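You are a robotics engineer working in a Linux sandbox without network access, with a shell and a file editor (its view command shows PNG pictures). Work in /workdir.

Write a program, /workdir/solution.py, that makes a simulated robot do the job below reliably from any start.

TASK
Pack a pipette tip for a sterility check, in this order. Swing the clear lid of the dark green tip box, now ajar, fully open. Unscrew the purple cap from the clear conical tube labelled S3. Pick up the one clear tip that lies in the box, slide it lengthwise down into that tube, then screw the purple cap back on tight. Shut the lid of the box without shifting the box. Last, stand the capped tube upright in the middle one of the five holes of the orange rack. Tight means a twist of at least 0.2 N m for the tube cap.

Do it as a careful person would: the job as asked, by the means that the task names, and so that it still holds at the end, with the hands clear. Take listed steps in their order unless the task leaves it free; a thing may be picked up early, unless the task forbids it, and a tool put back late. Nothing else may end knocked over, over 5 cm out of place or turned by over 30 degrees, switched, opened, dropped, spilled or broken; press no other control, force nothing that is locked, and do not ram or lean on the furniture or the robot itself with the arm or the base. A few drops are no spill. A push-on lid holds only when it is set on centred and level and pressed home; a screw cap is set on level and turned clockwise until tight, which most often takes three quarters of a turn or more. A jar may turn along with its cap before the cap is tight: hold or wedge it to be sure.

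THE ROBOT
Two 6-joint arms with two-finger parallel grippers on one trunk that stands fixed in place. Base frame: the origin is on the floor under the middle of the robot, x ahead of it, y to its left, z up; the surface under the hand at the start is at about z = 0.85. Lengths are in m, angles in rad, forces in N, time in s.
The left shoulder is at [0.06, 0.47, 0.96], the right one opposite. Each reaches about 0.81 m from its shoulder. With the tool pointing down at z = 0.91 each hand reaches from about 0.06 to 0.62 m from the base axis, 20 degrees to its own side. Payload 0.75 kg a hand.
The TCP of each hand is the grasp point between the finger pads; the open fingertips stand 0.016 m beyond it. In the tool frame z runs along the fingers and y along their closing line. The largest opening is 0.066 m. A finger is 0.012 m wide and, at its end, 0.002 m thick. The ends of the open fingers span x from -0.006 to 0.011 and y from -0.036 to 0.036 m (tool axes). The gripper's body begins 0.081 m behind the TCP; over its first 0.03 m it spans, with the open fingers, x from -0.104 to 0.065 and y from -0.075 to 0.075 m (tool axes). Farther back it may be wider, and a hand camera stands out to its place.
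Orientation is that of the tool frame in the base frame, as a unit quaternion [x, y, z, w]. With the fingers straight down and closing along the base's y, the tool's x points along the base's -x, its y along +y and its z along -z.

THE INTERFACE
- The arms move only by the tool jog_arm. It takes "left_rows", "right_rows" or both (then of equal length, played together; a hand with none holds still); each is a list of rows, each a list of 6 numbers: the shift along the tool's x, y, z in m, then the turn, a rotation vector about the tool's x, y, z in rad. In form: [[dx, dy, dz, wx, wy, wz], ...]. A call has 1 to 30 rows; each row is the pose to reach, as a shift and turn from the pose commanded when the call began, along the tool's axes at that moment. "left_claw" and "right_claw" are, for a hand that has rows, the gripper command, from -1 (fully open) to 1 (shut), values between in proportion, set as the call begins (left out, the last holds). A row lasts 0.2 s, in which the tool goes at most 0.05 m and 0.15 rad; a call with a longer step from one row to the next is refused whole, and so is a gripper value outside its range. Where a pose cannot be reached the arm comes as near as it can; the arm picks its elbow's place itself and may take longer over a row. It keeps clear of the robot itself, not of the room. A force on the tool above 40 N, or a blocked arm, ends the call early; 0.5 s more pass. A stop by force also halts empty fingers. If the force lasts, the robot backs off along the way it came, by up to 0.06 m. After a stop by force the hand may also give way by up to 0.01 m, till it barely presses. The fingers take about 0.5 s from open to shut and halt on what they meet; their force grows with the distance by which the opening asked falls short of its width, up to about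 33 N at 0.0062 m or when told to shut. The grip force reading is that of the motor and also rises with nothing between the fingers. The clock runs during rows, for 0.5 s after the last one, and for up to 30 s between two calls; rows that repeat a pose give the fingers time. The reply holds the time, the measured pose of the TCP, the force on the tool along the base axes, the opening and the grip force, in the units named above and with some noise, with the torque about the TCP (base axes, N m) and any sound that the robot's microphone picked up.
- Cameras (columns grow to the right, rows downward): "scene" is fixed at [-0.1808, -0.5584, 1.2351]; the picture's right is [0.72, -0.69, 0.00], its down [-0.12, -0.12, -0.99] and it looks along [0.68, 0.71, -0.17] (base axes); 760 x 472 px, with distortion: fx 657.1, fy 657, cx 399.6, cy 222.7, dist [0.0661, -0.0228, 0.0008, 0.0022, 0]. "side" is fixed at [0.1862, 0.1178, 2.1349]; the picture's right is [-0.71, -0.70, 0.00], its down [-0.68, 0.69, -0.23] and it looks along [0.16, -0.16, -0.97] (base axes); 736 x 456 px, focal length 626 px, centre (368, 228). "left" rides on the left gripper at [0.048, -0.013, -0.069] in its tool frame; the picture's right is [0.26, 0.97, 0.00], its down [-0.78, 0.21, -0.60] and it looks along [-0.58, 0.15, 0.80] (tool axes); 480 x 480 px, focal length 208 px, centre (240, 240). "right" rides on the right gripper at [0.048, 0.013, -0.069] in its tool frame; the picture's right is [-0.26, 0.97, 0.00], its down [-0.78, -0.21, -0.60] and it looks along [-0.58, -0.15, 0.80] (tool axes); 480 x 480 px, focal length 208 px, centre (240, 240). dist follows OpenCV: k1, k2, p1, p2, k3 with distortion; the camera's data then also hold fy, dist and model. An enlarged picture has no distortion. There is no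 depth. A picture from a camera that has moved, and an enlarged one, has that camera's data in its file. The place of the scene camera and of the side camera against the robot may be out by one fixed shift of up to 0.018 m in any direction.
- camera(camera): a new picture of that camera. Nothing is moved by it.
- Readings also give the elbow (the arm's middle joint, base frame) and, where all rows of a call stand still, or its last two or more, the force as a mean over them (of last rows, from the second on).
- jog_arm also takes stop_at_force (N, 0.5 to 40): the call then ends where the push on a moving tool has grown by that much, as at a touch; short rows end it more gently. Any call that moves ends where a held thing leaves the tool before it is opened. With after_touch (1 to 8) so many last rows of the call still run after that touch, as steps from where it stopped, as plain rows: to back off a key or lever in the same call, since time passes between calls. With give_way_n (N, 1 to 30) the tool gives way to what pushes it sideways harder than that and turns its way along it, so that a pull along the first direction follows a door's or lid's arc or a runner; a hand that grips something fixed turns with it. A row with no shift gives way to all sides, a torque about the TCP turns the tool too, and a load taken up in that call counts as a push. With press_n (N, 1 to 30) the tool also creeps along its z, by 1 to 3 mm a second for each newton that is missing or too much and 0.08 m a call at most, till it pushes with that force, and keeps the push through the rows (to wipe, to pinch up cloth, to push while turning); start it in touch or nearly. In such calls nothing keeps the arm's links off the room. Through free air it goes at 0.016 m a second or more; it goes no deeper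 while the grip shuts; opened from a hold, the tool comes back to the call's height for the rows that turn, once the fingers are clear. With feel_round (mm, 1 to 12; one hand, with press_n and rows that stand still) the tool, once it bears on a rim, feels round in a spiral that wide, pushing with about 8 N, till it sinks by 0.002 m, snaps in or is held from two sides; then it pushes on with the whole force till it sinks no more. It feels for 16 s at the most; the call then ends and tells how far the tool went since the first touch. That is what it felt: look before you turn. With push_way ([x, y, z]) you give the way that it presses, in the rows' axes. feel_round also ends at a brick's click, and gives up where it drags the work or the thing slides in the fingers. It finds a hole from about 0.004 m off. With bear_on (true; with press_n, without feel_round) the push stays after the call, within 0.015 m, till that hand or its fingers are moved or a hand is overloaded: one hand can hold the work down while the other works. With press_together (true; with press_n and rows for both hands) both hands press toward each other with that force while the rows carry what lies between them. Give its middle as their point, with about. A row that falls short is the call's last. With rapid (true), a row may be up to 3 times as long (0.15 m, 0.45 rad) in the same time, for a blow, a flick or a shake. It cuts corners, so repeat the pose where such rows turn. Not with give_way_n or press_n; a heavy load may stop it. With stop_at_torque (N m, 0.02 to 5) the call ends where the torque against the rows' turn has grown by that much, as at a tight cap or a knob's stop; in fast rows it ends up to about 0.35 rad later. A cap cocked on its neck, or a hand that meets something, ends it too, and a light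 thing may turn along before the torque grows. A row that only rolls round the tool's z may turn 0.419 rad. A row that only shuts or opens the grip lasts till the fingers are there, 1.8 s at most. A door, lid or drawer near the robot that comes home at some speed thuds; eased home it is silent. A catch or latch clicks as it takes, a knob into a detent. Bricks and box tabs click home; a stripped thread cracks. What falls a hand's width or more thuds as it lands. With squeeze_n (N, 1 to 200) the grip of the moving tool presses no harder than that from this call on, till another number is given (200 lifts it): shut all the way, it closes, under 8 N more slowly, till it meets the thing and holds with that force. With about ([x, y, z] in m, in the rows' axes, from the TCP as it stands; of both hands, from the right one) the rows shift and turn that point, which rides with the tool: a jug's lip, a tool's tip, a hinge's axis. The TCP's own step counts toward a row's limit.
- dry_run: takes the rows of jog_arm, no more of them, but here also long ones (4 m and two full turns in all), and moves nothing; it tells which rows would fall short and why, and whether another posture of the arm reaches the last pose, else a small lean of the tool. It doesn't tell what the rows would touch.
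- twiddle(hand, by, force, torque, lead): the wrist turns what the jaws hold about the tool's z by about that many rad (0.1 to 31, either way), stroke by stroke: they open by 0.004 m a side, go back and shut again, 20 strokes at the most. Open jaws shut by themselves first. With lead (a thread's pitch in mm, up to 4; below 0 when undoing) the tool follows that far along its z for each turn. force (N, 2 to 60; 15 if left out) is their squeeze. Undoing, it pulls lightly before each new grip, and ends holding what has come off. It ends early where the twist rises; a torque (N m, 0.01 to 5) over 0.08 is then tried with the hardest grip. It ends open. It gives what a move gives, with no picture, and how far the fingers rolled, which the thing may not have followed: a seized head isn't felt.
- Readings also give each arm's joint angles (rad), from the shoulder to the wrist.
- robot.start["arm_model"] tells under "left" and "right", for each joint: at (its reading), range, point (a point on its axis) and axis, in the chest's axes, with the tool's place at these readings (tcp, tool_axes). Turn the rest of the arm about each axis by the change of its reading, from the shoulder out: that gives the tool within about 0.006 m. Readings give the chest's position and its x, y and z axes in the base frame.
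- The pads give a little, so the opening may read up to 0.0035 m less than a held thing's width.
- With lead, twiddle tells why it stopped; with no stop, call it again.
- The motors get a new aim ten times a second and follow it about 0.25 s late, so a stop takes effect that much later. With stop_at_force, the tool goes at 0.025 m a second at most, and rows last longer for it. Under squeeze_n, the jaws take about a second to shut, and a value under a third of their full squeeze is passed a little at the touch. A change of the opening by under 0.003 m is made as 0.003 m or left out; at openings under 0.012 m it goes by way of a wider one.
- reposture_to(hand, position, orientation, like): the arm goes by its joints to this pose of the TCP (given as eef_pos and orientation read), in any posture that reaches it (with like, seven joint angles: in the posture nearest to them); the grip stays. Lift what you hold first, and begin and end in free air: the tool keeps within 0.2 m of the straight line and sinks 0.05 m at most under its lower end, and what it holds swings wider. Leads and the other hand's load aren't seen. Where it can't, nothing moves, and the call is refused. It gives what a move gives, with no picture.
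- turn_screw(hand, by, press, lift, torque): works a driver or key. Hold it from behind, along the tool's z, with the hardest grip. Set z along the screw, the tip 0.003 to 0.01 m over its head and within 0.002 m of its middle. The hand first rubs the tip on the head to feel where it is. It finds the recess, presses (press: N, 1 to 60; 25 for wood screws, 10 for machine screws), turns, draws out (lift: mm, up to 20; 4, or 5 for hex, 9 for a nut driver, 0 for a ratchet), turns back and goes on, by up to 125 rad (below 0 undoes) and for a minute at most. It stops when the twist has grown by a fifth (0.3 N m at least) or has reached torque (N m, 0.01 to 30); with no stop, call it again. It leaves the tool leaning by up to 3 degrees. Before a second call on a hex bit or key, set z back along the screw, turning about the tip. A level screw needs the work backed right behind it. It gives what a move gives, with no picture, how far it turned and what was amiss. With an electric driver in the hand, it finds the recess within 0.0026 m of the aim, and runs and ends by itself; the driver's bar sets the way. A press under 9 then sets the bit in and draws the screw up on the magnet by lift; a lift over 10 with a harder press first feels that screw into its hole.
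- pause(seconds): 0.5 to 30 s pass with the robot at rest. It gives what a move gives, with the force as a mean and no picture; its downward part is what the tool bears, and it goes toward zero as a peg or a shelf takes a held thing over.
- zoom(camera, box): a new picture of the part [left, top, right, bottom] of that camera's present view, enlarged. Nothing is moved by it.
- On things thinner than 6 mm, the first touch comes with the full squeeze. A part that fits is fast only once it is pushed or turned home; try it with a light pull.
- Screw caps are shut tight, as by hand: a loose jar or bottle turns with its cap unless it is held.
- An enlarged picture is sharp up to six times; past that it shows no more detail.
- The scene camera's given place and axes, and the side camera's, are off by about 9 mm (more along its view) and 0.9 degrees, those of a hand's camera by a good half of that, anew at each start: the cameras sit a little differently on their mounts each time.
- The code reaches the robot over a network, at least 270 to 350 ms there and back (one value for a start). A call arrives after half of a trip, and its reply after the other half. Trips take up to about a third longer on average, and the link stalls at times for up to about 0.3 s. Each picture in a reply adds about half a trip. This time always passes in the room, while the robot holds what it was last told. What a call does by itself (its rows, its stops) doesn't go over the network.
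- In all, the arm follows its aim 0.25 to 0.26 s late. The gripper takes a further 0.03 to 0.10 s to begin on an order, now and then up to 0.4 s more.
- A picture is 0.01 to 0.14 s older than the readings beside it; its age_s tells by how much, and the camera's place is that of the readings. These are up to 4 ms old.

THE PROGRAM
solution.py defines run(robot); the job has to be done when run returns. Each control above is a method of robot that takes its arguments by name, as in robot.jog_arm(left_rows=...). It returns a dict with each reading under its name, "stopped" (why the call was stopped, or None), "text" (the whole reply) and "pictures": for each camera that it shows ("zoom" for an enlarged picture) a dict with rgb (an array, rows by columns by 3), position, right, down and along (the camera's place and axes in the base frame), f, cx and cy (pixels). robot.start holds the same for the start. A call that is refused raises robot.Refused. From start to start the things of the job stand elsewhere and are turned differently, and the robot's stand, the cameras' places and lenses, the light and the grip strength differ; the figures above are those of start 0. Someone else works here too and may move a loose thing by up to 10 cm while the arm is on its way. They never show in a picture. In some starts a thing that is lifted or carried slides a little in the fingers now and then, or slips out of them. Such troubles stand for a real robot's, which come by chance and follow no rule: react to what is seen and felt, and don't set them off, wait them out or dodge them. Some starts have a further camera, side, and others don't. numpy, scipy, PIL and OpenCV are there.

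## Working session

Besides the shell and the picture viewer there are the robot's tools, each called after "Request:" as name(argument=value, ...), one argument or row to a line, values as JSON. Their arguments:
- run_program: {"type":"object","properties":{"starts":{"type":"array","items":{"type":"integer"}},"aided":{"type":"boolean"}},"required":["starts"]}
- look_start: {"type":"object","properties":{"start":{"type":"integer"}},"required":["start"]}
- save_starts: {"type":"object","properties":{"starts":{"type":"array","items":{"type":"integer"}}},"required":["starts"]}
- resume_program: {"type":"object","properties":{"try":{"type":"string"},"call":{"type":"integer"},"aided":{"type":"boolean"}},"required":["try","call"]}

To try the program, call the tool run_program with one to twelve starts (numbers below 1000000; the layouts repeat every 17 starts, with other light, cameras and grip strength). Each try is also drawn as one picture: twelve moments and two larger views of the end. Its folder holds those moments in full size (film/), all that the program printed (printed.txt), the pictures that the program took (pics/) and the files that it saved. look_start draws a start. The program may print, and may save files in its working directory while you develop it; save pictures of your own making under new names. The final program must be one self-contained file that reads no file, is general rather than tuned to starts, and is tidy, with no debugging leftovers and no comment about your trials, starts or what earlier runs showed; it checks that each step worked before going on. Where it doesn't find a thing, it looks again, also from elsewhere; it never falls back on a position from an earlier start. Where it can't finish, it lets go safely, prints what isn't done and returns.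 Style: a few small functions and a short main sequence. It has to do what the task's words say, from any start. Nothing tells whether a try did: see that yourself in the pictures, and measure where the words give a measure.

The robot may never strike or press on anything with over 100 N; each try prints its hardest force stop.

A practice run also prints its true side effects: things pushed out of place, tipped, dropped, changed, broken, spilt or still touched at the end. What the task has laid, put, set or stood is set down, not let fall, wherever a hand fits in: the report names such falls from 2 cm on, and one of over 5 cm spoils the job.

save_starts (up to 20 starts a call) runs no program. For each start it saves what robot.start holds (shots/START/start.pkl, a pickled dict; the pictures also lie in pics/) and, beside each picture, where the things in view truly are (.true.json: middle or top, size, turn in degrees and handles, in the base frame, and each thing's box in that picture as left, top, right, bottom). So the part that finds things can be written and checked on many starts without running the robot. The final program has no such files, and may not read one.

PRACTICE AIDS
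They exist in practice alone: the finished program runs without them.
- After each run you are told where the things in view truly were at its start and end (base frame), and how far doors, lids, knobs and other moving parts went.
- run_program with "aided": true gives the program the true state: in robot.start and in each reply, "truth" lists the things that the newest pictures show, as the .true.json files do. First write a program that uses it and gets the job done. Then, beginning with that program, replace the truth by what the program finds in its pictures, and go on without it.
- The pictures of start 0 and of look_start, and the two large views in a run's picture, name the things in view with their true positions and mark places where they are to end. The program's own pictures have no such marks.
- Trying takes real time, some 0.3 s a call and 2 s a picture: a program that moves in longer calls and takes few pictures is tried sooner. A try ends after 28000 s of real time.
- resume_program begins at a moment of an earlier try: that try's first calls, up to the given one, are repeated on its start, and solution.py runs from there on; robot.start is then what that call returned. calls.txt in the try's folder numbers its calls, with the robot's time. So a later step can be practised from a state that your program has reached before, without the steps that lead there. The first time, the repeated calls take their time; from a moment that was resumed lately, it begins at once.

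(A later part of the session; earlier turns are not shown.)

```bash
cd /workdir; cat b.sh; wc -l src/*.py; cat src/1_head.py src/2_arm.py
```

```text
#!/bin/bash
cd /workdir; if [ -z "$1" ]; then cat src/[0-9]*.py > solution.py; else cat src/[0-9]*.py dev/wrap.py dev/$1.py > solution.py; fi; python3 -m py_compile solution.py && echo built
   82 src/1_head.py
  187 src/2_arm.py
  260 src/3_see.py
   42 src/4_cal.py
  103 src/5_find.py
   82 src/6_lid.py
  300 src/7_tube.py
   34 src/8_main.py
 1090 total
"""Pack a pipette tip into the sample tube and stand the capped tube in the rack.

The arms read their own pose some degrees off, so each is first calibrated against the grid of holes
in the tip box. After that, every thing is measured by the camera of the hand that is to touch it.
"""
from math import radians

import cv2
import numpy as np
from scipy import ndimage, optimize
from scipy.spatial import cKDTree
from scipy.spatial.transform import Rotation

# Sizes of the things, in m. The box's frame lies in the middle of its tray, with x toward the hinge.
TRAY_HEIGHT = 0.090
HOLE_PITCH, HOLE_RADIUS = 0.0095, 0.0037
HOLES = np.array([[(i - 3.5) * HOLE_PITCH, (j - 5.5) * HOLE_PITCH, 0] for i in range(8) for j in range(12)])
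HINGE = np.array([0.050, 0, -0.013])
LID_DEPTH, LID_HALF_WIDTH, LID_HEIGHT, LID_OPEN = 0.098, 0.0645, 0.032, radians(115)
CAP_RADIUS, CAP_HEIGHT, CAP_LEVEL = 0.0175, 0.012, 0.110
TUBE_RADIUS = 0.014
RACK_HEIGHT, RACK_FLOOR, RACK_HOLE_RADIUS = 0.055, 0.004, 0.0157
RACK_HOLES = np.array([[0, 0.042 * k, 0] for k in range(-2, 3)])
TIP_LENGTH, TIP_RADIUS = 0.088, 0.0045
FINGER_END = 0.016
THREAD = 0.004  # how much higher the cap sits when it is loose
STROKE = radians(160)  # how far the hand turns the cap with one grip
TIGHT = 0.25  # N m
HEADROOM = 1.04  # a hand above this height clears the things of the job
UP = np.array([0, 0, 1.0])


class Trouble(Exception):
    """A step can't be finished."""


# ---------------------------------------------------------------- geometry

def pose(position=(0, 0, 0), turn=(0, 0, 0)):
    matrix = np.eye(4)
    matrix[:3, :3] = cv2.Rodrigues(np.array(turn, float))[0]
    matrix[:3, 3] = position
    return matrix


def inverse(frame):
    return np.linalg.inv(frame)


def turn_of(frame):
    return Rotation.from_matrix(frame[:3, :3]).as_rotvec()


def apply(frame, points):
    return np.asarray(points) @ frame[:3, :3].T + frame[:3, 3]


def moved(frame, shift):
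    return pose(shift) @ frame


def bearing(vector):
    return np.arctan2(vector[1], vector[0])


def hand_pose(position, heading, pitch=0.0, roll=0.0):
    """A tool pose whose fingers lean by pitch from straight down toward the heading."""
    return pose(position, UP * heading) @ pose(turn=(0, np.pi - pitch, 0)) @ pose(turn=UP * roll)


def between(start, end, step=0.015, angle=0.08):
    """Poses along the straight way from start to end."""
    shift, turn = end[:3, 3] - start[:3, 3], turn_of(inverse(start) @ end)
    count = int(max(np.linalg.norm(shift) / step, np.linalg.norm(turn) / angle)) + 1
    return [moved(start, shift * part) @ pose(turn=turn * part) for part in np.arange(1, count + 1) / count]


def circle(count):
    angles = np.arange(count) * 2 * np.pi / count
    return np.c_[np.cos(angles), np.sin(angles), np.zeros(count)]


# ---------------------------------------------------------------- the arms

class Arm:
    """One arm. It takes and gives true poses, and makes up for its misreadings and its friction."""

    JOINTS = [0, 1, 3, 4, 5, 6]
    ERROR_SIZES = np.r_[np.radians([2, 0.6, 0.6, 4, 3, 3]), [0.006] * 6, np.radians([0.4] * 3)]
    OUTLINE = [(0, -0.036, FINGER_END), (0, 0.036, FINGER_END), (0.066, 0, -0.078), (-0.125, 0, -0.1), (0.04, 0, -0.2),
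               (0.022, -0.075, -0.08), (0.022, 0.075, -0.08)]

    def __init__(self, robot, side):
        self.robot, self.side, self.other = robot, side, None
        model = robot.start["arm_model"][side]
        chest = np.array(robot.start["chest position"])
        self.zero, self.limits, self.points, axes = (
            np.array(model[key])[self.JOINTS] for key in ("at", "range", "point", "axis"))
        self.points += chest
        self.axes = axes / np.linalg.norm(axes, axis=1)[:, None]
        self.shoulder = self.points[1]
        self.zero_pose = pose(chest + model["tcp"], Rotation.from_matrix(np.transpose(model["tool_axes"])).as_rotvec())
        self.errors = np.zeros(15)  # of the six joints, the base's place, the camera's place and its turn
        self.trim = np.zeros(6)  # what the aims have had to be corrected by
        self.source = None  # the pose in which the fingers took what they hold
        self.read(robot.start)
        self.aim = self.joints.copy()
        self.mount = inverse(self.chain(self.joints)[0]) @ camera_pose(robot.start["pictures"][side])

    def chain(self, joints):
        """The tool's pose and Jacobian at these joint angles."""
        frame, points, axes = np.eye(4), [], []
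        for point, axis, angle in zip(self.points, self.axes, joints - self.zero):
            points.append(apply(frame, point))
            axes.append(frame[:3, :3] @ axis)
            link = pose(turn=axis * angle)
            link[:3, 3] = point - link[:3, :3] @ point
            frame = frame @ link
        frame = frame @ self.zero_pose
        return frame, np.c_[np.cross(axes, frame[:3, 3] - points), axes].T

    def true_pose(self, joints, errors):
        return moved(self.chain(joints + errors[:6])[0], errors[6:9])

    def true_camera(self, joints, given, errors):
        in_tool = inverse(self.chain(joints)[0]) @ given
        return self.true_pose(joints, errors) @ in_tool @ pose(errors[9:12], errors[12:])

    @property
    def pose(self):
        return self.true_pose(self.joints, self.errors)

    def solve(self, goal, joints):
        """The joint readings near these that bring the tool to the goal, or None."""
        for _ in range(25):
            frame, jacobian = self.chain(joints + self.errors[:6])
            miss = np.r_[goal[:3, 3] - self.errors[6:9] - frame[:3, 3], turn_of(goal[:3, :3] @ frame[:3, :3].T)]
            if np.linalg.norm(miss) < 1e-4:
                return joints
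            step = jacobian.T @ np.linalg.solve(jacobian @ jacobian.T + 1e-5 * np.eye(6), miss)
            joints = np.clip(joints + step / max(1, abs(step).max() / 0.5), *self.limits.T)
        return None

    def reaches(self, goal, farthest=0.57):
        """Whether the wrist stays so near that the elbow is well bent; a straight arm misreads forces."""
        return 0.2 < np.linalg.norm(apply(goal, (0, 0, -0.2)) - self.shoulder) < farthest

    def posture(self, goal):
        """The joint readings for the goal with the forearm least twisted, or None."""
        waist = self.axes[0, 2] * bearing(apply(goal, (0, 0, -0.2)) - self.shoulder)
        found = [self.solve(goal, np.array([waist, 0, 1.3, 0, bend, 0])) for bend in (1.2, -0.8)]
        return min((joints for joints in found if joints is not None), key=lambda joints: abs(joints[3]), default=None)

    def read(self, reply):
        joints = np.array(reply[self.side + "_joint angles"])[self.JOINTS]
        frame, jacobian = self.chain(joints)
        self.joints = joints + np.linalg.pinv(jacobian[:3]) @ (reply[self.side + "_eef_pos"] - frame[:3, 3])
        self.opening = reply[self.side + "_opening"]
        self.twist = reply[self.side + "_torque"][2]

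    def call(self, control, **arguments):
        reply = getattr(self.robot, control)(**arguments)
        self.read(reply)
        self.other.read(reply)
        return reply

    def lead(self, joints, way=0):
        """The aims that hold the joints here against gravity, or move them this way against friction."""
        load = np.sin(joints[1])
        sag = np.array([0, -0.84 - 0.75 * load, -0.37, 0, -0.15, 0])
        friction = np.array([0.12, 0.95 + 0.55 * load, 0.43, 0.2, 0.2, 0.15])
        return joints + self.trim + np.radians(sag + way * friction)

    def jog(self, aims, opening=None, **options):
        """Plays these joint aims as the rows of one call."""
        start = inverse(self.chain(self.aim)[0])
        steps = [start @ self.chain(aim)[0] for aim in aims]
        options[self.side + "_rows"] = [[*step[:3, 3], *turn_of(step)] for step in steps]
        if opening is not None:
            options[self.side + "_claw"] = float(np.clip(1 - opening / 0.033, -1, 1))
        reply = self.call("jog_arm", **options)
        self.aim = self.joints if reply["stopped"] else aims[-1]
        return reply

    def follow(self, poses):
        """Leads the tool through these poses and lets the joints relax there."""
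        if np.linalg.norm((self.chain(self.aim)[0] - self.chain(self.joints)[0])[:3, 3]) > 0.025:
            self.jog(np.linspace(self.aim, self.lead(self.joints), 10))
        joints, way, aims = self.joints, np.zeros(6), []
        for goal in poses:
            before, joints = joints, self.solve(goal, joints)
            if joints is None:
                raise Trouble(f"the {self.side} arm can't reach that far")
            way = np.clip(way + (joints - before) / radians(0.1), -1, 1)
            aims.append(self.lead(joints, way))
        aims += [aims[-1]] * 2 + [self.lead(joints)]
        for first in range(0, len(aims), 30):
            reply = self.jog(aims[first:first + 30])
            if reply["stopped"]:
                raise Trouble(f"the {self.side} arm was stopped: {reply['stopped']}")
        self.trim = np.clip(self.trim + 0.6 * (joints - self.joints), -radians(0.7), radians(0.7))

    def go(self, goal, within=0.003, step=0.015):
        """Moves the tool straight to the goal and makes good what it falls short."""
        for attempt in range(5):
            self.follow(between(self.pose, goal, step))
            gap = inverse(goal) @ self.pose
            miss = max(np.linalg.norm(gap[:3, 3]), 0.1 * np.linalg.norm(turn_of(gap)))
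            if miss < within:
                break
            if attempt and miss > 0.01:
                raise Trouble(f"something is in the way of the {self.side} hand")

    def bear_down(self, depth):
        """Leaves the aim this far under the tool, so that it rests on what it holds."""
        self.jog([self.lead(self.solve(moved(self.pose, -UP * depth), self.joints))])

    def swing(self, goal, load=(0, 0, 0)):
        """Goes to the goal by the joints, keeping the hand and this point of its load above the things."""
        def lowest(joints):
            return apply(self.true_pose(joints, self.errors), self.OUTLINE + [load])[:, 2].min()

        def raised(joints, height):
            return joints if lowest(joints) > height else raised(joints - (0, 0.02, 0, 0, 0, 0), height)

        end = self.posture(goal)
        if end is None:
            raise Trouble(f"the {self.side} arm can't reach that far")
        for height in HEADROOM + np.arange(0, 0.15, 0.02):
            way = [self.joints, raised(self.joints, height), raised(end, height), end]
            if min(map(lowest, np.linspace(way[1], way[2], 15))) > HEADROOM:
                break
        self.trim = np.zeros(6)
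        for before, joints in zip(way, way[1:]):
            if joints is not before:
                self.reposture(joints)
        self.jog([self.lead(end)])

    def reposture(self, joints, tries=4):
        """Goes straight to these joint angles; in two legs where that is refused or stopped."""
        aim = self.lead(joints, np.clip((joints - self.joints) / 0.01, -1, 1))
        frame = self.chain(aim)[0]
        try:
            reply = self.call("reposture_to", hand=self.side, position=frame[:3, 3].tolist(), like=np.insert(aim, 2, 0).tolist(),
                              orientation=Rotation.from_matrix(frame[:3, :3]).as_quat().tolist())
            self.aim, hitch = (self.joints if reply["stopped"] else aim), reply["stopped"]
        except self.robot.Refused as refusal:
            hitch = str(refusal)
        if hitch and not tries:
            raise Trouble(f"the {self.side} arm can't get there: {hitch}")
        if hitch:
            self.reposture((self.joints + joints) / 2, tries - 1)
            self.reposture(joints, tries - 1)

    def grip(self, opening, force=200):
        self.jog([self.aim] * 6, opening, squeeze_n=force)

    def look(self, target=None, radius=None):
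        """A picture by the hand's camera: all of its view, or enlarged round the target."""
        box = [0, 0, 480, 480]
        if target is not None:
            seen = apply(inverse(self.pose @ self.mount @ pose(self.errors[9:12], self.errors[12:])), target)
            half = int(np.clip(208 * radius * np.linalg.norm(seen) / seen[2] ** 2, 40, 240))
            middle = np.clip(240 + 208 * seen[:2] / seen[2], half, 480 - half).astype(int)
            box = np.r_[middle - half, middle + half].tolist()
        data = self.robot.zoom(camera=self.side, box=box)["pictures"]["zoom"]
        return Picture(data, self.true_camera(self.joints, camera_pose(data), self.errors))
```

```bash
cd /workdir; cat src/3_see.py src/4_cal.py
```

```text
# ---------------------------------------------------------------- pictures

def camera_pose(data):
    return pose(data["position"], Rotation.from_matrix(np.c_[data["right"], data["down"], data["along"]]).as_rotvec())


class Picture:
    """A picture without distortion, and the true pose of its camera."""

    def __init__(self, data, camera):
        self.data, self.camera, self.rgb = data, camera, np.asarray(data["rgb"])
        self.focal, self.centre = data["f"], np.array([data["cx"], data["cy"]])
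        self.grey = self.rgb[..., :2].astype(np.float32).mean(2)

    def within(self, frame):
        """The same picture, taking and giving points in this frame."""
        return Picture(self.data, inverse(frame) @ self.camera)

    def project(self, points):
        seen = (points - self.camera[:3, 3]) @ self.camera[:3, :3]
        return seen[..., :2] / np.maximum(seen[..., 2:], 1e-3) * self.focal + self.centre

    def shows(self, points):
        pixels = self.project(points)
        return ((pixels > 2) & (pixels < np.array(self.grey.shape[::-1]) - 2)).all(-1)

    def on_level(self, pixels, height):
        flat = (pixels - self.centre) / self.focal
        rays = flat @ self.camera[:3, :2].T + self.camera[:3, 2]
        return self.camera[:3, 3] + rays * (height - self.camera[2, 3]) / rays[..., 2:]

    def sample(self, image, points):
        pixels = (self.project(points) - 0.5).astype(np.float32)
        return cv2.remap(image, pixels[..., 0], pixels[..., 1], cv2.INTER_LINEAR, borderMode=cv2.BORDER_REPLICATE)

    def edges(self, image, points, normals, reach):
        """The pixels near these points where the image rises most along the normals, and by how much."""
        offsets = np.linspace(-reach, reach, 25)
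        rise = ndimage.gaussian_filter1d(
            self.sample(image, points[:, None] + normals[:, None] * offsets[:, None]), 1.2, order=1, mode="nearest")
        peak = np.clip(rise.argmax(1), 1, 23)
        low, top, high = (rise[np.arange(len(points)), peak + side] for side in (-1, 0, 1))
        offset = offsets[peak] + np.clip((low - high) / (2 * (low - 2 * top + high) - 1e-9), -1, 1) * reach / 12
        found = points + normals * offset[:, None]
        return self.project(found), top * ((top >= low) & (top >= high) & self.shows(found))

    def patches(self, colour):
        """The outlines of the patches of this colour, largest first."""
        low, high = colour
        hsv = cv2.cvtColor(cv2.GaussianBlur(self.rgb, (0, 0), 1).astype(np.float32) / 255, cv2.COLOR_RGB2HSV)
        mask = cv2.morphologyEx(cv2.inRange(hsv, low, high), cv2.MORPH_OPEN, np.ones((3, 3)))
        outlines = cv2.findContours(mask, cv2.RETR_EXTERNAL, cv2.CHAIN_APPROX_NONE)[0]
        return [line[:, 0] + 0.5 for line in sorted(outlines, key=cv2.contourArea, reverse=True) if len(line) > 25]


GREEN = (95, 0.15, 0.06), (190, 1, 0.55)
PURPLE = (247, 0.22, 0.15), (315, 1, 1)
ORANGE = (22, 0.5, 0.25), (58, 1, 1)


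def plane(centre, half, step):
    """A level square of points round the centre."""
    along = np.arange(-half, half, step)
    return np.stack(np.broadcast_arrays(centre[0] + along[:, None], centre[1] + along, centre[2]), -1)


def dark_spots(picture, guess):
    """Where the level of the guess shows round dark spots of the size of the tray's holes."""
    points = plane(guess, 0.13, 0.0005)
    image = np.log(picture.sample(picture.grey, points) + 20)
    xx, yy, xy = (ndimage.gaussian_filter(image, 4.4, order=order) * 4.4 ** 2 for order in ((2, 0), (0, 2), (1, 1)))
    spot = ((xx + yy) / 2 - np.hypot((xx - yy) / 2, xy)) * ndimage.binary_erosion(picture.shows(points), iterations=7)
    return points[(spot == ndimage.maximum_filter(spot, 11)) & (spot > 0.012)]


def grow_lattice(spots, seed, step):
    """The cells of a square lattice, grown from the seed, that have a spot, and their spots."""
    cells = np.mgrid[-12:13, -12:13].reshape(2, -1).T.astype(float)
    warp = np.array([[step[0], -step[1], seed[0]], [step[1], step[0], seed[1]], [0, 0, 1]])
    for reach in (1, 2, 3, 5, 8, 12, 12):
        near = cells[abs(cells).max(1) <= reach]
        distance, index = spots.query(cv2.perspectiveTransform(near[None], warp)[0])
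        hit = distance < (0.0025 if reach == 1 else 0.0015)
        warp = cv2.findHomography(near[hit], spots.data[index[hit]])[0] if hit.sum() >= 7 else None
        if warp is None:
            return cells[:0], index[:0]
    return near[hit], index[hit]


def match_holes(picture, guess):
    """Holes of the tray, in the box's frame, and their pixels; or None."""
    points = dark_spots(picture, guess)
    if len(points) < 45:
        return None
    spots = cKDTree(points[:, :2])
    distance, neighbours = spots.query(spots.data, 9)
    steps = spots.data[neighbours[:, 1:]] - spots.data[:, None]
    disorder = abs(distance[:, 1:5] - HOLE_PITCH).max(1) + np.linalg.norm(steps.sum(1), axis=1)
    cells, index = max((grow_lattice(spots, spots.data[k], max(steps[k, :4], key=lambda step: step[0]))
                        for k in np.argsort(disorder)[:5]), key=lambda found: len(found[0]))
    middles = np.mgrid[-3.5:4, -5.5:6].reshape(2, -1).T
    inside = (abs(cells - middles[:, None]) < (4, 6)).all(2)
    second, best = np.argsort(inside.sum(1))[-2:]
    if inside[best].sum() < max(45, inside[second].sum() + 3):
        return None
    holes = np.pad((cells[inside[best]] - middles[best]) * HOLE_PITCH, ((0, 0), (0, 1)))
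    return holes, picture.project(points[index[inside[best]]])


def fit_rims(picture, frame, holes, radius, reaches, freedom):
    """The frame of a plate with these dark holes, the share of their rims that shows, and its scatter in mm."""
    count = int(radius / 0.0003)
    centres, normals = np.repeat(holes, count, 0), np.tile(circle(count), (len(holes), 1))
    for reach in reaches:
        pixels, strength = picture.within(frame).edges(picture.grey, centres + normals * radius, normals, reach)
        clear = strength > 0.3 * np.percentile(strength, 75)
        if clear.mean() < 0.3:
            return frame, 0, np.inf

        def misfit(v):
            rims = picture.within(frame @ pose(v[:3], v[3:6] * freedom)).on_level(pixels[clear], 0)
            return (np.linalg.norm(rims - centres[clear], axis=1) - radius - v[6]) * 1000

        fit = optimize.least_squares(misfit, np.zeros(7), loss="cauchy", f_scale=0.12, x_scale=[1, 1, 1, 10, 10, 10, 1])
        frame = frame @ pose(fit.x[:3], fit.x[3:6] * freedom)
    return frame, clear.mean(), np.median(abs(fit.fun))


def fit_tray(picture, guess):
    """The box's frame, or None."""
    match = match_holes(picture, guess)
    if match is None:
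        return None
    holes, pixels = match
    box = pose(guess)
    shift = optimize.least_squares(
        lambda v: (picture.project(apply(box @ pose(v[:3], v[3:]), holes)) - pixels).ravel(), np.zeros(6), loss="soft_l1").x
    box, share, scatter = fit_rims(picture, box @ pose(shift[:3], shift[3:]), HOLES, HOLE_RADIUS, (0.0014, 0.0009), 1)
    return box if share > 0.4 and scatter < 0.18 else None


def on_lid(angle, out, up, aside=0.0):
    """A point of the lid in the box's frame: out from the hinge and up from the lid's rim."""
    cos, sin = np.cos(angle), np.sin(angle)
    return HINGE + np.stack(np.broadcast_arrays(up * sin - out * cos, aside, out * sin + up * cos), -1)


def lid_angle(picture):
    """The angle at which the edges of the lid best lie on edges in a picture that is given in the box's frame."""
    image = cv2.GaussianBlur(np.log(picture.rgb[..., 2].astype(np.float32) + 30), (0, 0), 0.9)
    slope = [cv2.Sobel(image, cv2.CV_32F, *order) for order in ((1, 0), (0, 1))]
    half, part = LID_HALF_WIDTH, np.linspace(0.05, 0.95, 40)[:, None]
    lines = [((LID_DEPTH, up, -half), (LID_DEPTH, up, half)) for up in (0, LID_HEIGHT)]
    lines += [((0.02, up, side), (LID_DEPTH, up, side)) for up in (0, LID_HEIGHT) for side in (-half, half)]
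    lines += [((LID_DEPTH, 0, side), (LID_DEPTH, LID_HEIGHT, side)) for side in (-half, half)]
    angles = np.radians(np.arange(-10, 126, 0.5))
    score = np.zeros(len(angles))
    for start, end in np.array(lines):
        points = on_lid(angles[:, None], *(start + part * (end - start)).T)
        along = np.diff(picture.project(points[:, [0, -1]]), axis=1)
        along /= np.linalg.norm(along, axis=2, keepdims=True)
        right, down = (picture.sample(component, points) for component in slope)
        edge = abs(right * along[..., 1] - down * along[..., 0]) - 2 * abs(right * along[..., 0] + down * along[..., 1])
        score += ndimage.maximum_filter1d((np.clip(edge, 0, 0.1) * picture.shows(points)).mean(1), 3)
    LID_DEBUG.append(score)
    return angles[ndimage.gaussian_filter1d(score, 1.5).argmax()]


def best_placing(image, points, stencil, turns):
    """How well the stencil, a function of level points, can match this image of the points, and in which frame."""
    step = points[1, 0, 0] - points[0, 0, 0]
    square = plane((0, 0, 0), (int(0.1 / step) + 0.5) * step, step) + (step / 2, step / 2, 0)
    found = []
    for turn in turns:
        weights = stencil(square[..., :2] @ pose(turn=UP * turn)[:2, :2]).astype(np.float32)
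        match = cv2.filter2D(image.astype(np.float32), -1, weights / weights[weights > 0].sum(), borderType=cv2.BORDER_CONSTANT)
        _, score, _, (column, row) = cv2.minMaxLoc(match)
        found.append((score, pose(points[row, column], UP * turn)))
    return max(found, key=lambda placing: placing[0])


def fit_rack(picture, height):
    """The frame of the middle hole in the rack's top, which is at about this height; or None."""
    def stencil(points):
        gap = (np.linalg.norm(points[..., None, :] - RACK_HOLES[:, :2], axis=-1).min(-1) - RACK_HOLE_RADIUS) / 0.0015
        return gap * np.exp(-gap ** 2 / 2)

    for outline in picture.patches(ORANGE)[:2]:
        points = plane(picture.on_level(outline.mean(0), height), 0.16, 0.0015)
        level = np.log(picture.sample(picture.grey, points) + 20)
        contrast = np.clip(level - cv2.GaussianBlur(level, (0, 0), 3), -0.03, 0.03) * picture.shows(points)
        score, rack = best_placing(contrast, points, stencil, np.radians(np.arange(-90, 90, 2.5)))
        rack, share, scatter = fit_rims(picture, rack, RACK_HOLES, RACK_HOLE_RADIUS, (0.004, 0.002, 0.0012), UP)
        DEBUG.append((score,share,scatter))
        if share > 0.65 and scatter < 0.35 and abs(rack[2, 3] - height) < 0.015:
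            return rack
    return None


def fit_foot(picture, guess):
    """The middle of the tube's whitish foot over the orange rack, at the height of the guess; or None."""
    away = picture.camera[:2, 3] - guess[:2]

    def stencil(points):
        distance = np.linalg.norm(points, axis=-1)
        gap = (TUBE_RADIUS - distance) / 0.0008
        return gap * np.exp(-gap ** 2 / 2) * (points[..., 0] > 0.1 * distance)

    points = plane(guess, 0.035, 0.0004)
    level = picture.sample(picture.rgb[..., 2] / (picture.rgb[..., 0] + np.float32(10)), points)
    contrast = np.clip(level - cv2.GaussianBlur(level, (0, 0), 3), -0.04, 0.04) / 0.04
    score, foot = best_placing(contrast, points, stencil, [bearing(away)])
    DEBUG.append(score)
    return foot[:3, 3] if score > 0.8 else None


def fit_tip(picture, guess):
    """The frame of the lying tip, at its wide end with x toward its point; or None."""
    def stencil(points):
        radius = np.interp(points[..., 0], (0.02 - TIP_LENGTH / 2, TIP_LENGTH / 2), (TIP_RADIUS, 0.0008))
        gap = np.maximum(abs(points[..., 1]) - radius, abs(points[..., 0]) - TIP_LENGTH / 2)
        inside, around = np.clip(0.5 - gap / 0.001, 0, 1), (gap > 0.0005) & (gap < 0.0035)
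        return inside / inside.sum() - around / around.sum()

    whiteness = np.log(np.maximum(picture.rgb[..., 2] - 0.55 * picture.rgb[..., 0], 0).astype(np.float32) + 25)
    tip, turns = pose(guess), np.arange(0, 360, 3)
    for half, step in ((0.11, 0.001), (0.06, 0.0005)):
        points = plane(tip[:3, 3], half, step)
        level = picture.sample(cv2.GaussianBlur(whiteness, (0, 0), 0.8), points)
        disc = cv2.getStructuringElement(cv2.MORPH_ELLIPSE, (int(0.007 / step) * 2 + 1,) * 2)
        ground = cv2.morphologyEx(cv2.morphologyEx(level, cv2.MORPH_CLOSE, disc), cv2.MORPH_OPEN, disc)
        score, tip = best_placing(np.clip((level - ground) / 0.1, 0, 1) * picture.shows(points), points, stencil, np.radians(turns))
        turns = np.degrees(bearing(tip[:, 0])) + np.arange(-3, 3.5)
    DEBUG.append(score)
    return tip @ pose((-TIP_LENGTH / 2, 0, 0)) if score > 0.65 else None


def fit_cap(picture, height):
    """The middle of the level purple cap at about this height, from its outline and its size; or None."""
    rim = np.vstack([circle(48) * CAP_RADIUS + UP * side * CAP_HEIGHT / 2 for side in (-1, 1)])
    directions = circle(36)[:, :2].T
    for outline in picture.patches(PURPLE)[:2]:
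        extent = (outline @ directions).max(0) + 0.5
        pixel = 2 * CAP_RADIUS / (extent[:18] + extent[18:]).max()
        guess = apply(picture.camera, np.r_[outline.mean(0) - picture.centre, picture.focal] * pixel)
        away = picture.camera[:3, 3] - guess
        outermost = rim[(picture.project(rim + guess) @ directions).argmax(0)]
        shown = (away[2] > 0) | (outermost[:, :2] @ away[:2] > -0.4 * CAP_RADIUS * np.linalg.norm(away[:2]))

        def misfit(cap):
            return ((picture.project(rim + cap) @ directions).max(0) - extent)[shown] * pixel * 1000

        fit = optimize.least_squares(misfit, guess, loss="cauchy", f_scale=0.3, x_scale=0.001)
        DEBUG.append(np.percentile(abs(fit.fun), 75))
        if np.percentile(abs(fit.fun), 75) < 1 and abs(fit.x[2] - height) < 0.02:
            return fit.x
    return None

DEBUG=[]; LID_DEBUG=[]

# ---------------------------------------------------------------- calibration

def viewpoint(arm, target, swerve=0, pitch=10, roll=0, distance=0.18):
    """A pose that aims the fingers at the target from the arm's side, leaning as much as the reach asks."""
    heading = bearing(target - arm.shoulder) + radians(swerve)
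    for lean in range(pitch, 80, 3):
        goal = hand_pose(target, heading, radians(lean), radians(roll)) @ pose((0, 0, -distance))
        if arm.reaches(goal):
            return goal
    raise Trouble(f"the {arm.side} hand can't get a view of {np.round(target, 2)}")


def fit_errors(arm, views, box, box_known):
    """The arm's errors and the box's frame that explain these views, and each view's misfit in mm."""
    def box_at(v):
        return moved(box, v[15:18]) @ pose(turn=UP * v[18])

    def misfit(v):
        gaps = [inverse(box_at(v)) @ arm.true_camera(joints, given, v[:15]) @ seen for joints, given, seen in views]
        return np.r_[np.ravel([np.r_[gap[:3, 3] * 1000, turn_of(gap) * 150] for gap in gaps]), 0.5 * v / sizes]

    sizes = np.r_[arm.ERROR_SIZES, [1e-4 if box_known else 1.0] * 4]
    fit = optimize.least_squares(misfit, np.r_[arm.errors, np.zeros(4)], loss="soft_l1", x_scale=0.01)
    return fit.x[:15], box_at(fit.x), abs(fit.fun[:-19]).reshape(-1, 6).max(1)


def calibrate(arm, box, box_known):
    """Finds the arm's errors from views of the tray, and gives the box's frame."""
    views = []
    for view in [(0, 10, 0), (0, 10, 90), (-40, 35, 60), (-25, 58, 20, 0.25), (40, 35, -60), (0, 10, -90)] * 2:
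        arm.swing(viewpoint(arm, box[:3, 3], *view))
        picture = arm.look(box[:3, 3], 0.10 if len(views) < 2 else 0.08)
        seen = fit_tray(picture, box[:3, 3])
        if seen is None:
            continue
        views.append((arm.joints, camera_pose(picture.data), inverse(picture.camera) @ seen))
        arm.errors, box, misfits = fit_errors(arm, views, box, box_known)
        if len(views) >= 6 and np.median(misfits) < 1.5:
            return box
    raise Trouble(f"the {arm.side} arm's views of the tip box don't agree")
```

```bash
cd /workdir; cat src/5_find.py src/6_lid.py src/8_main.py; cat dev/wrap.py dev/x5.py
```

```text
# ---------------------------------------------------------------- finding things

class Job:
    """The two arms, and where the things were last seen."""

    def __init__(self, robot):
        self.robot, self.left, self.right = robot, Arm(robot, "left"), Arm(robot, "right")
        self.left.other, self.right.other = self.right, self.left
        self.box = self.cap = self.seat_in_hand = None

    @property
    def bench(self):
        return self.box[2, 3] - TRAY_HEIGHT

    @property
    def seat(self):
        """Where the middle of the cap belongs on the tube that the left hand holds."""
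        return apply(self.left.pose, self.seat_in_hand)


def rest(arm):
    """Takes the hand out of the way, to its own side."""
    arm.swing(hand_pose(arm.shoulder * (1, 0.85, 1) + (0.2, 0, 0.2), -np.sign(arm.shoulder[1]) * 0.3))


def search(arm, spot, name):
    """The first thing that spot finds in a picture, from here or from other places over the bench."""
    side = np.sign(arm.shoulder[1])
    for place in [None, (0.36, 0.12 * side, 1.17), (0.25, 0.08 * side, 1.17), (0.42, 0.25 * side, 1.17), (0.24, 0.22 * side, 1.2)]:
        if place is not None:
            arm.swing(hand_pose(place, bearing(place - arm.shoulder), radians(20)))
        found = spot(arm.look())
        if found is not None:
            return found
    raise Trouble(f"{name} isn't to be seen")


def level(frame):
    return pose(frame[:3, 3], UP * bearing(frame[:, 0]))


def find_box(arm):
    def spot(picture):
        for outline in picture.patches(GREEN)[:4]:
            guess = picture.on_level(outline.mean(0), 0.9) + (0.035, 0, 0.04)
            if 0.15 < guess[0] < 0.7 and abs(guess[1]) < 0.42:
                box = fit_tray(arm.look(guess, 0.13), guess)
                if box is not None:
                    return level(box)
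        return None

    return search(arm, spot, "the tip box")


def find_cap(arm, height, guess=None):
    """The middle of the cap, which is at about this height; it is looked for at the guess first."""
    def spot(picture):
        for outline in picture.patches(PURPLE)[:3]:
            cap = fit_cap(arm.look(picture.on_level(outline.mean(0), height), 0.04), height)
            if cap is not None:
                return cap
        return None

    cap = None if guess is None else fit_cap(arm.look(guess, 0.04), height)
    return search(arm, spot, "the purple cap") if cap is None else cap


def find_rack(arm, height):
    def spot(picture):
        for outline in picture.patches(ORANGE)[:2]:
            rack = fit_rack(arm.look(picture.on_level(outline.mean(0), height), 0.13), height)
            if rack is not None:
                return rack
        return None

    return search(arm, spot, "the orange rack")


def look_at_lid(job):
    """Measures the box anew, and gives the angle of its lid."""
    arm = job.right
    for swerve, pitch in [(35, 25), (15, 10), (45, 35)] * 2:
        target = apply(job.box, (0.035, 0, 0.025))
        arm.swing(viewpoint(arm, target, swerve, pitch))
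        picture = arm.look(target, 0.115)
        box = fit_tray(picture, job.box[:3, 3])
        if box is not None:
            job.box = level(box)
            return lid_angle(picture.within(box))
        if swerve == 45:
            job.box = find_box(arm)
    raise Trouble("the tip box can't be made out")


def survey(job):
    rest(job.left)
    job.box = calibrate(job.right, find_box(job.right), False)
    rest(job.right)
    calibrate(job.left, job.box, True)
    job.cap = find_cap(job.left, job.bench + CAP_LEVEL)
    rest(job.left)


# ---------------------------------------------------------------- the lid

def opening_way(job, angle):
    """The rim of the lid rides up on the flank of the fingers; then they push the inside of its top."""
    tube = apply(inverse(job.box), job.cap)
    pitch = radians(50 if tube[0] < 0 and abs(tube[1]) < 0.065 else 60)
    hand = hand_pose((0, 0, 0), 0, pitch)
    lift = [moved(hand, on_lid(a, 0.097, 0)) @ pose((0.0075, 0, -0.004))
            for a in np.linspace(min(angle, radians(75)), radians(80), 9)]
    push = [moved(hand, on_lid(a, 0.065, 0.031)) @ pose((0.003, 0, -FINGER_END)) for a in np.radians([103, 109, 115, 116])]
    entry = lift[0] @ pose((0.007, 0, 0))
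    way = [entry @ pose((0, 0, -0.035)), entry, *lift, *push, push[-1] @ pose((0.004, 0, -0.07))]
    return [job.box @ step for step in way], 0.034


def drawing_way(job, angle):
    """The open fingers straddle the side of the lid, and the far one draws it forward."""
    angles = np.linspace(angle, radians(57), 12)
    sweep = on_lid(angles, 0.085, LID_HEIGHT + np.interp(np.degrees(angles), (50, 115), (0.004, 0.009)), -0.05)
    entry = sweep[0] + (0.022, 0, 0)
    return [job.box @ hand_pose(point, radians(72), radians(70)) @ pose((-0.003, 0.033, -FINGER_END))
            for point in (entry + UP * 0.05, entry, *sweep, sweep[-1] + (0.005, 0, 0.05))], 0.066


def pressing_way(job, angle):
    """The shut fingers come from the side and press the top of the lid down."""
    angles = np.linspace(angle, 0, 10)
    lead = np.interp(np.degrees(angles), (0, 20, 60, 90), (0.002, 0.007, 0.016, 0.021))
    sweep = on_lid(angles, 0.085, LID_HEIGHT + lead, np.interp(angles, (0, 0.7), (-0.035, -0.05)))
    entry = on_lid(angle, 0.085, LID_HEIGHT + lead[0] + 0.015, -0.05)
    for heading, pitch in np.radians([(65, 60), (62, 65), (60, 70), (55, 72)]):
        way = [job.box @ hand_pose(point, heading, pitch) @ pose((-0.003, 0, -FINGER_END))
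               for point in (entry + UP * 0.03, entry, *sweep, sweep[-1] + UP * 0.05)]
        if all(job.right.reaches(step) for step in way):
            break
    return way, 0


def push_lid(arm, way, opening):
    """Takes the hand over the way's first pose to its second, along it, and away to its last."""
    arm.grip(opening)
    arm.swing(moved(way[0], UP * 0.015))
    arm.go(way[0])
    arm.go(way[1], 0.002, 0.01)
    arm.follow([step for start, end in zip(way[1:-2], way[2:-1]) for step in between(start, end, 0.006)])
    arm.go(way[-1], 0.02)
    arm.grip(0.066)


def open_lid(job):
    for _ in range(4):
        angle = look_at_lid(job)
        if angle > LID_OPEN - radians(5):
            return rest(job.right)
        push_lid(job.right, *opening_way(job, angle))
    raise Trouble("the lid doesn't open")


def raise_lid_from_behind(job, angle):
    """The left fingertips hold the box down meanwhile, as the stiff hinge would drag it along."""
    arm, touch = job.left, job.box @ hand_pose((-0.03, 0.025, 0.007), radians(-80), radians(50)) @ pose((0, 0, -FINGER_END))
    arm.grip(0.004)
    arm.swing(moved(touch, UP * 0.05))
    arm.go(moved(touch, UP * 0.008), 0.002, 0.008)
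    arm.follow(between(arm.pose, moved(touch, -UP * 0.01), 0.003))
    push_lid(job.right, *drawing_way(job, angle))
    let_go(arm, UP * 0.04 - touch[:3, 2] * 0.03, 0)
    rest(arm)


def shut_lid(job):
    for _ in range(5):
        angle = look_at_lid(job)
        if angle < radians(5):
            return rest(job.right)
        if angle > radians(72):
            raise_lid_from_behind(job, angle)
        else:
            push_lid(job.right, *pressing_way(job, angle))
    raise Trouble("the lid doesn't shut")


# ---------------------------------------------------------------- the job

def back_off(arm):
    """Sets down what the hand still holds where it came from, and takes the hand away."""
    if arm.source is not None and arm.opening > 0.003:
        if np.linalg.norm(arm.pose[:2, 3] - arm.source[:2, 3]) > 0.01:
            arm.follow(between(arm.pose, moved(arm.pose, UP * 0.05)))
            arm.swing(moved(arm.source, UP * 0.06), (0, 0, 0.1))
        arm.follow(between(arm.pose, arm.source, 0.005))
    let_go(arm, UP * 0.04 - arm.pose[:3, 2] * 0.03)
    rest(arm)


def attempt(job, step, side):
    """Whether the step gets done in a few tries."""
    for _ in range(4):
        try:
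            step(job)
            return True
        except (Trouble, job.robot.Refused) as trouble:
            print(f"{step.__name__}: {trouble}")
            back_off(getattr(job, side))
    return False


STEPS = [(survey, "right"), (open_lid, "right"), (hold_tube, "left"), (unscrew_cap, "right"), (pack_tip, "right"),
         (screw_cap_on, "right"), (release_tube, "left"), (shut_lid, "right"), (stand_tube_in_rack, "left")]


def run(robot):
    job = Job(robot)
    for step, side in STEPS:
        if not attempt(job, step, side):
            return
# ================= development hooks
import pickle, glob, time, traceback
np.set_printoptions(precision=4, suppress=True, linewidth=170)
MAIN=('tip box','tip box lid','sample tube','tube cap','fresh pipette tip','tube rack')
class Spy:
    def __init__(s, robot):
        s.r=robot; s.start=robot.start; s.Refused=robot.Refused; s.n=0; s.log=[]; s.looks=[]; s.last=robot.start; s.truth={}; s.take(robot.start)
    def take(s,r):
        for t in r.get('truth',[]): s.truth[t['name']]=t
    def __getattr__(s,name):
        def f(**k):
            try: r=getattr(s.r,name)(**k)
            except s.Refused as e: s.log.append((s.n,'refused',k,dict(why=str(e)))); raise
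            s.n+=1; s.take(r)
            if 'left_eef_pos' in r: s.last=r
            s.log.append((s.n,name,k,dict({a:b for a,b in r.items() if a not in('pictures','truth')},truth={t['name']:t for t in r.get('truth',[]) if t['name'] in MAIN})))
            ex=[x.strip() for x in r['text'].replace(';','\n').split('\n') if x and not x.startswith(('left','right','chest','clock'))]; ex=[x for x in ex if 'joints allow' not in x and 'stops so far' not in x]
            if ex and name!='zoom' and ex!=['heard: click']: print('  #%d'%s.n,'; '.join(ex)[:200])
            return r
        return f
_look=Arm.look
def look(self,*a,**k):
    p=_look(self,*a,**k); S=self.robot
    S.looks.append(dict(n=S.n,side=self.side,data={a:b for a,b in p.data.items() if a!='rgb'},camera=p.camera,tool=self.pose,joints=self.joints,errors=self.errors,opening=self.opening,truth=dict(S.truth),tag=[f.name for f in traceback.extract_stack()[-5:-1]],job={k:v for k,v in vars(JOB).items() if not isinstance(v,(Arm,Spy))},other=self.other.pose))
    return p
Arm.look=look
_follow=Arm.follow
def follow(self,poses,**k):
    q0=self.joints; s0=self.trim; r=_follow(self,poses,**k); g=self.solve(poses[-1],self.joints)
    self.robot.log.append((self.robot.n,'follow',{},dict(side=self.side,q0=q0,sag=s0,goal=g,q=self.joints,rows=len(poses),miss=(self.pose[:3,3]-poses[-1][:3,3])*1000,prev=self.solve(poses[-2],g) if len(poses)>1 else q0)))
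    return r
Arm.follow=follow
_fit=fit_errors
def fit_errors(arm,views,box,known):
    e,b,m=_fit(arm,views,box,known)
    if len(views)>=6 and m.max()>1.5: print('  cal',arm.side,m.round(1))
    return e,b,m
def T(name,key='centre'): return JOB.left.robot.truth.get(name,{}).get(key)
def key_of(r): return (round(r['clock'],1),tuple(r['left_eef_pos']),tuple(r['right_eef_pos']))
def checkpoint(name):
    S=JOB.left.robot; r=S.pause(seconds=0.5); JOB.left.read(r); JOB.right.read(r)
    st={k:({a:b for a,b in vars(v).items() if a not in('robot','other')} if isinstance(v,Arm) else v) for k,v in vars(JOB).items() if k!='robot'}
    pickle.dump(dict(key=key_of(r),name=name,state=st,n=S.n),open('ck_%s.pkl'%name,'wb'))
    print('=%d'%S.n,end=' ')
def drive(robot,steps):
    global JOB
    S=Spy(robot); first=0
    if robot.start['clock']>0:
        def gap(c): k=key_of(robot.start); return abs(c['key'][0]-k[0])*0.001+np.abs(np.subtract(c['key'][1:],k[1:])).max()
        c=min((pickle.load(open(f,'rb')) for f in sorted(glob.glob('/workdir/runs/*/ck_*.pkl'))[::-1]),key=gap); print('resume',c['name'],gap(c))
        JOB=Job.__new__(Job); JOB.robot=S; S.n=c['n']
        for k,v in c['state'].items():
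            if k in('left','right'): a=Arm.__new__(Arm); vars(a).update(v); a.robot=S; v=a
            setattr(JOB,k,v)
        JOB.left.other,JOB.right.other=JOB.right,JOB.left
        first=[f.__name__ for f,_ in steps].index(c['name'])+1
    else: JOB=Job(S)
    try:
        for f,side in steps[first:]:
            if not attempt(JOB,f,side): print('GAVE UP',f.__name__); break
            checkpoint(f.__name__)
    except Exception: traceback.print_exc(file=__import__('sys').stdout)
    finally: pickle.dump(dict(log=S.log,looks=S.looks),open('log.pkl','wb'))
def run(robot): drive(robot,STEPS)
```

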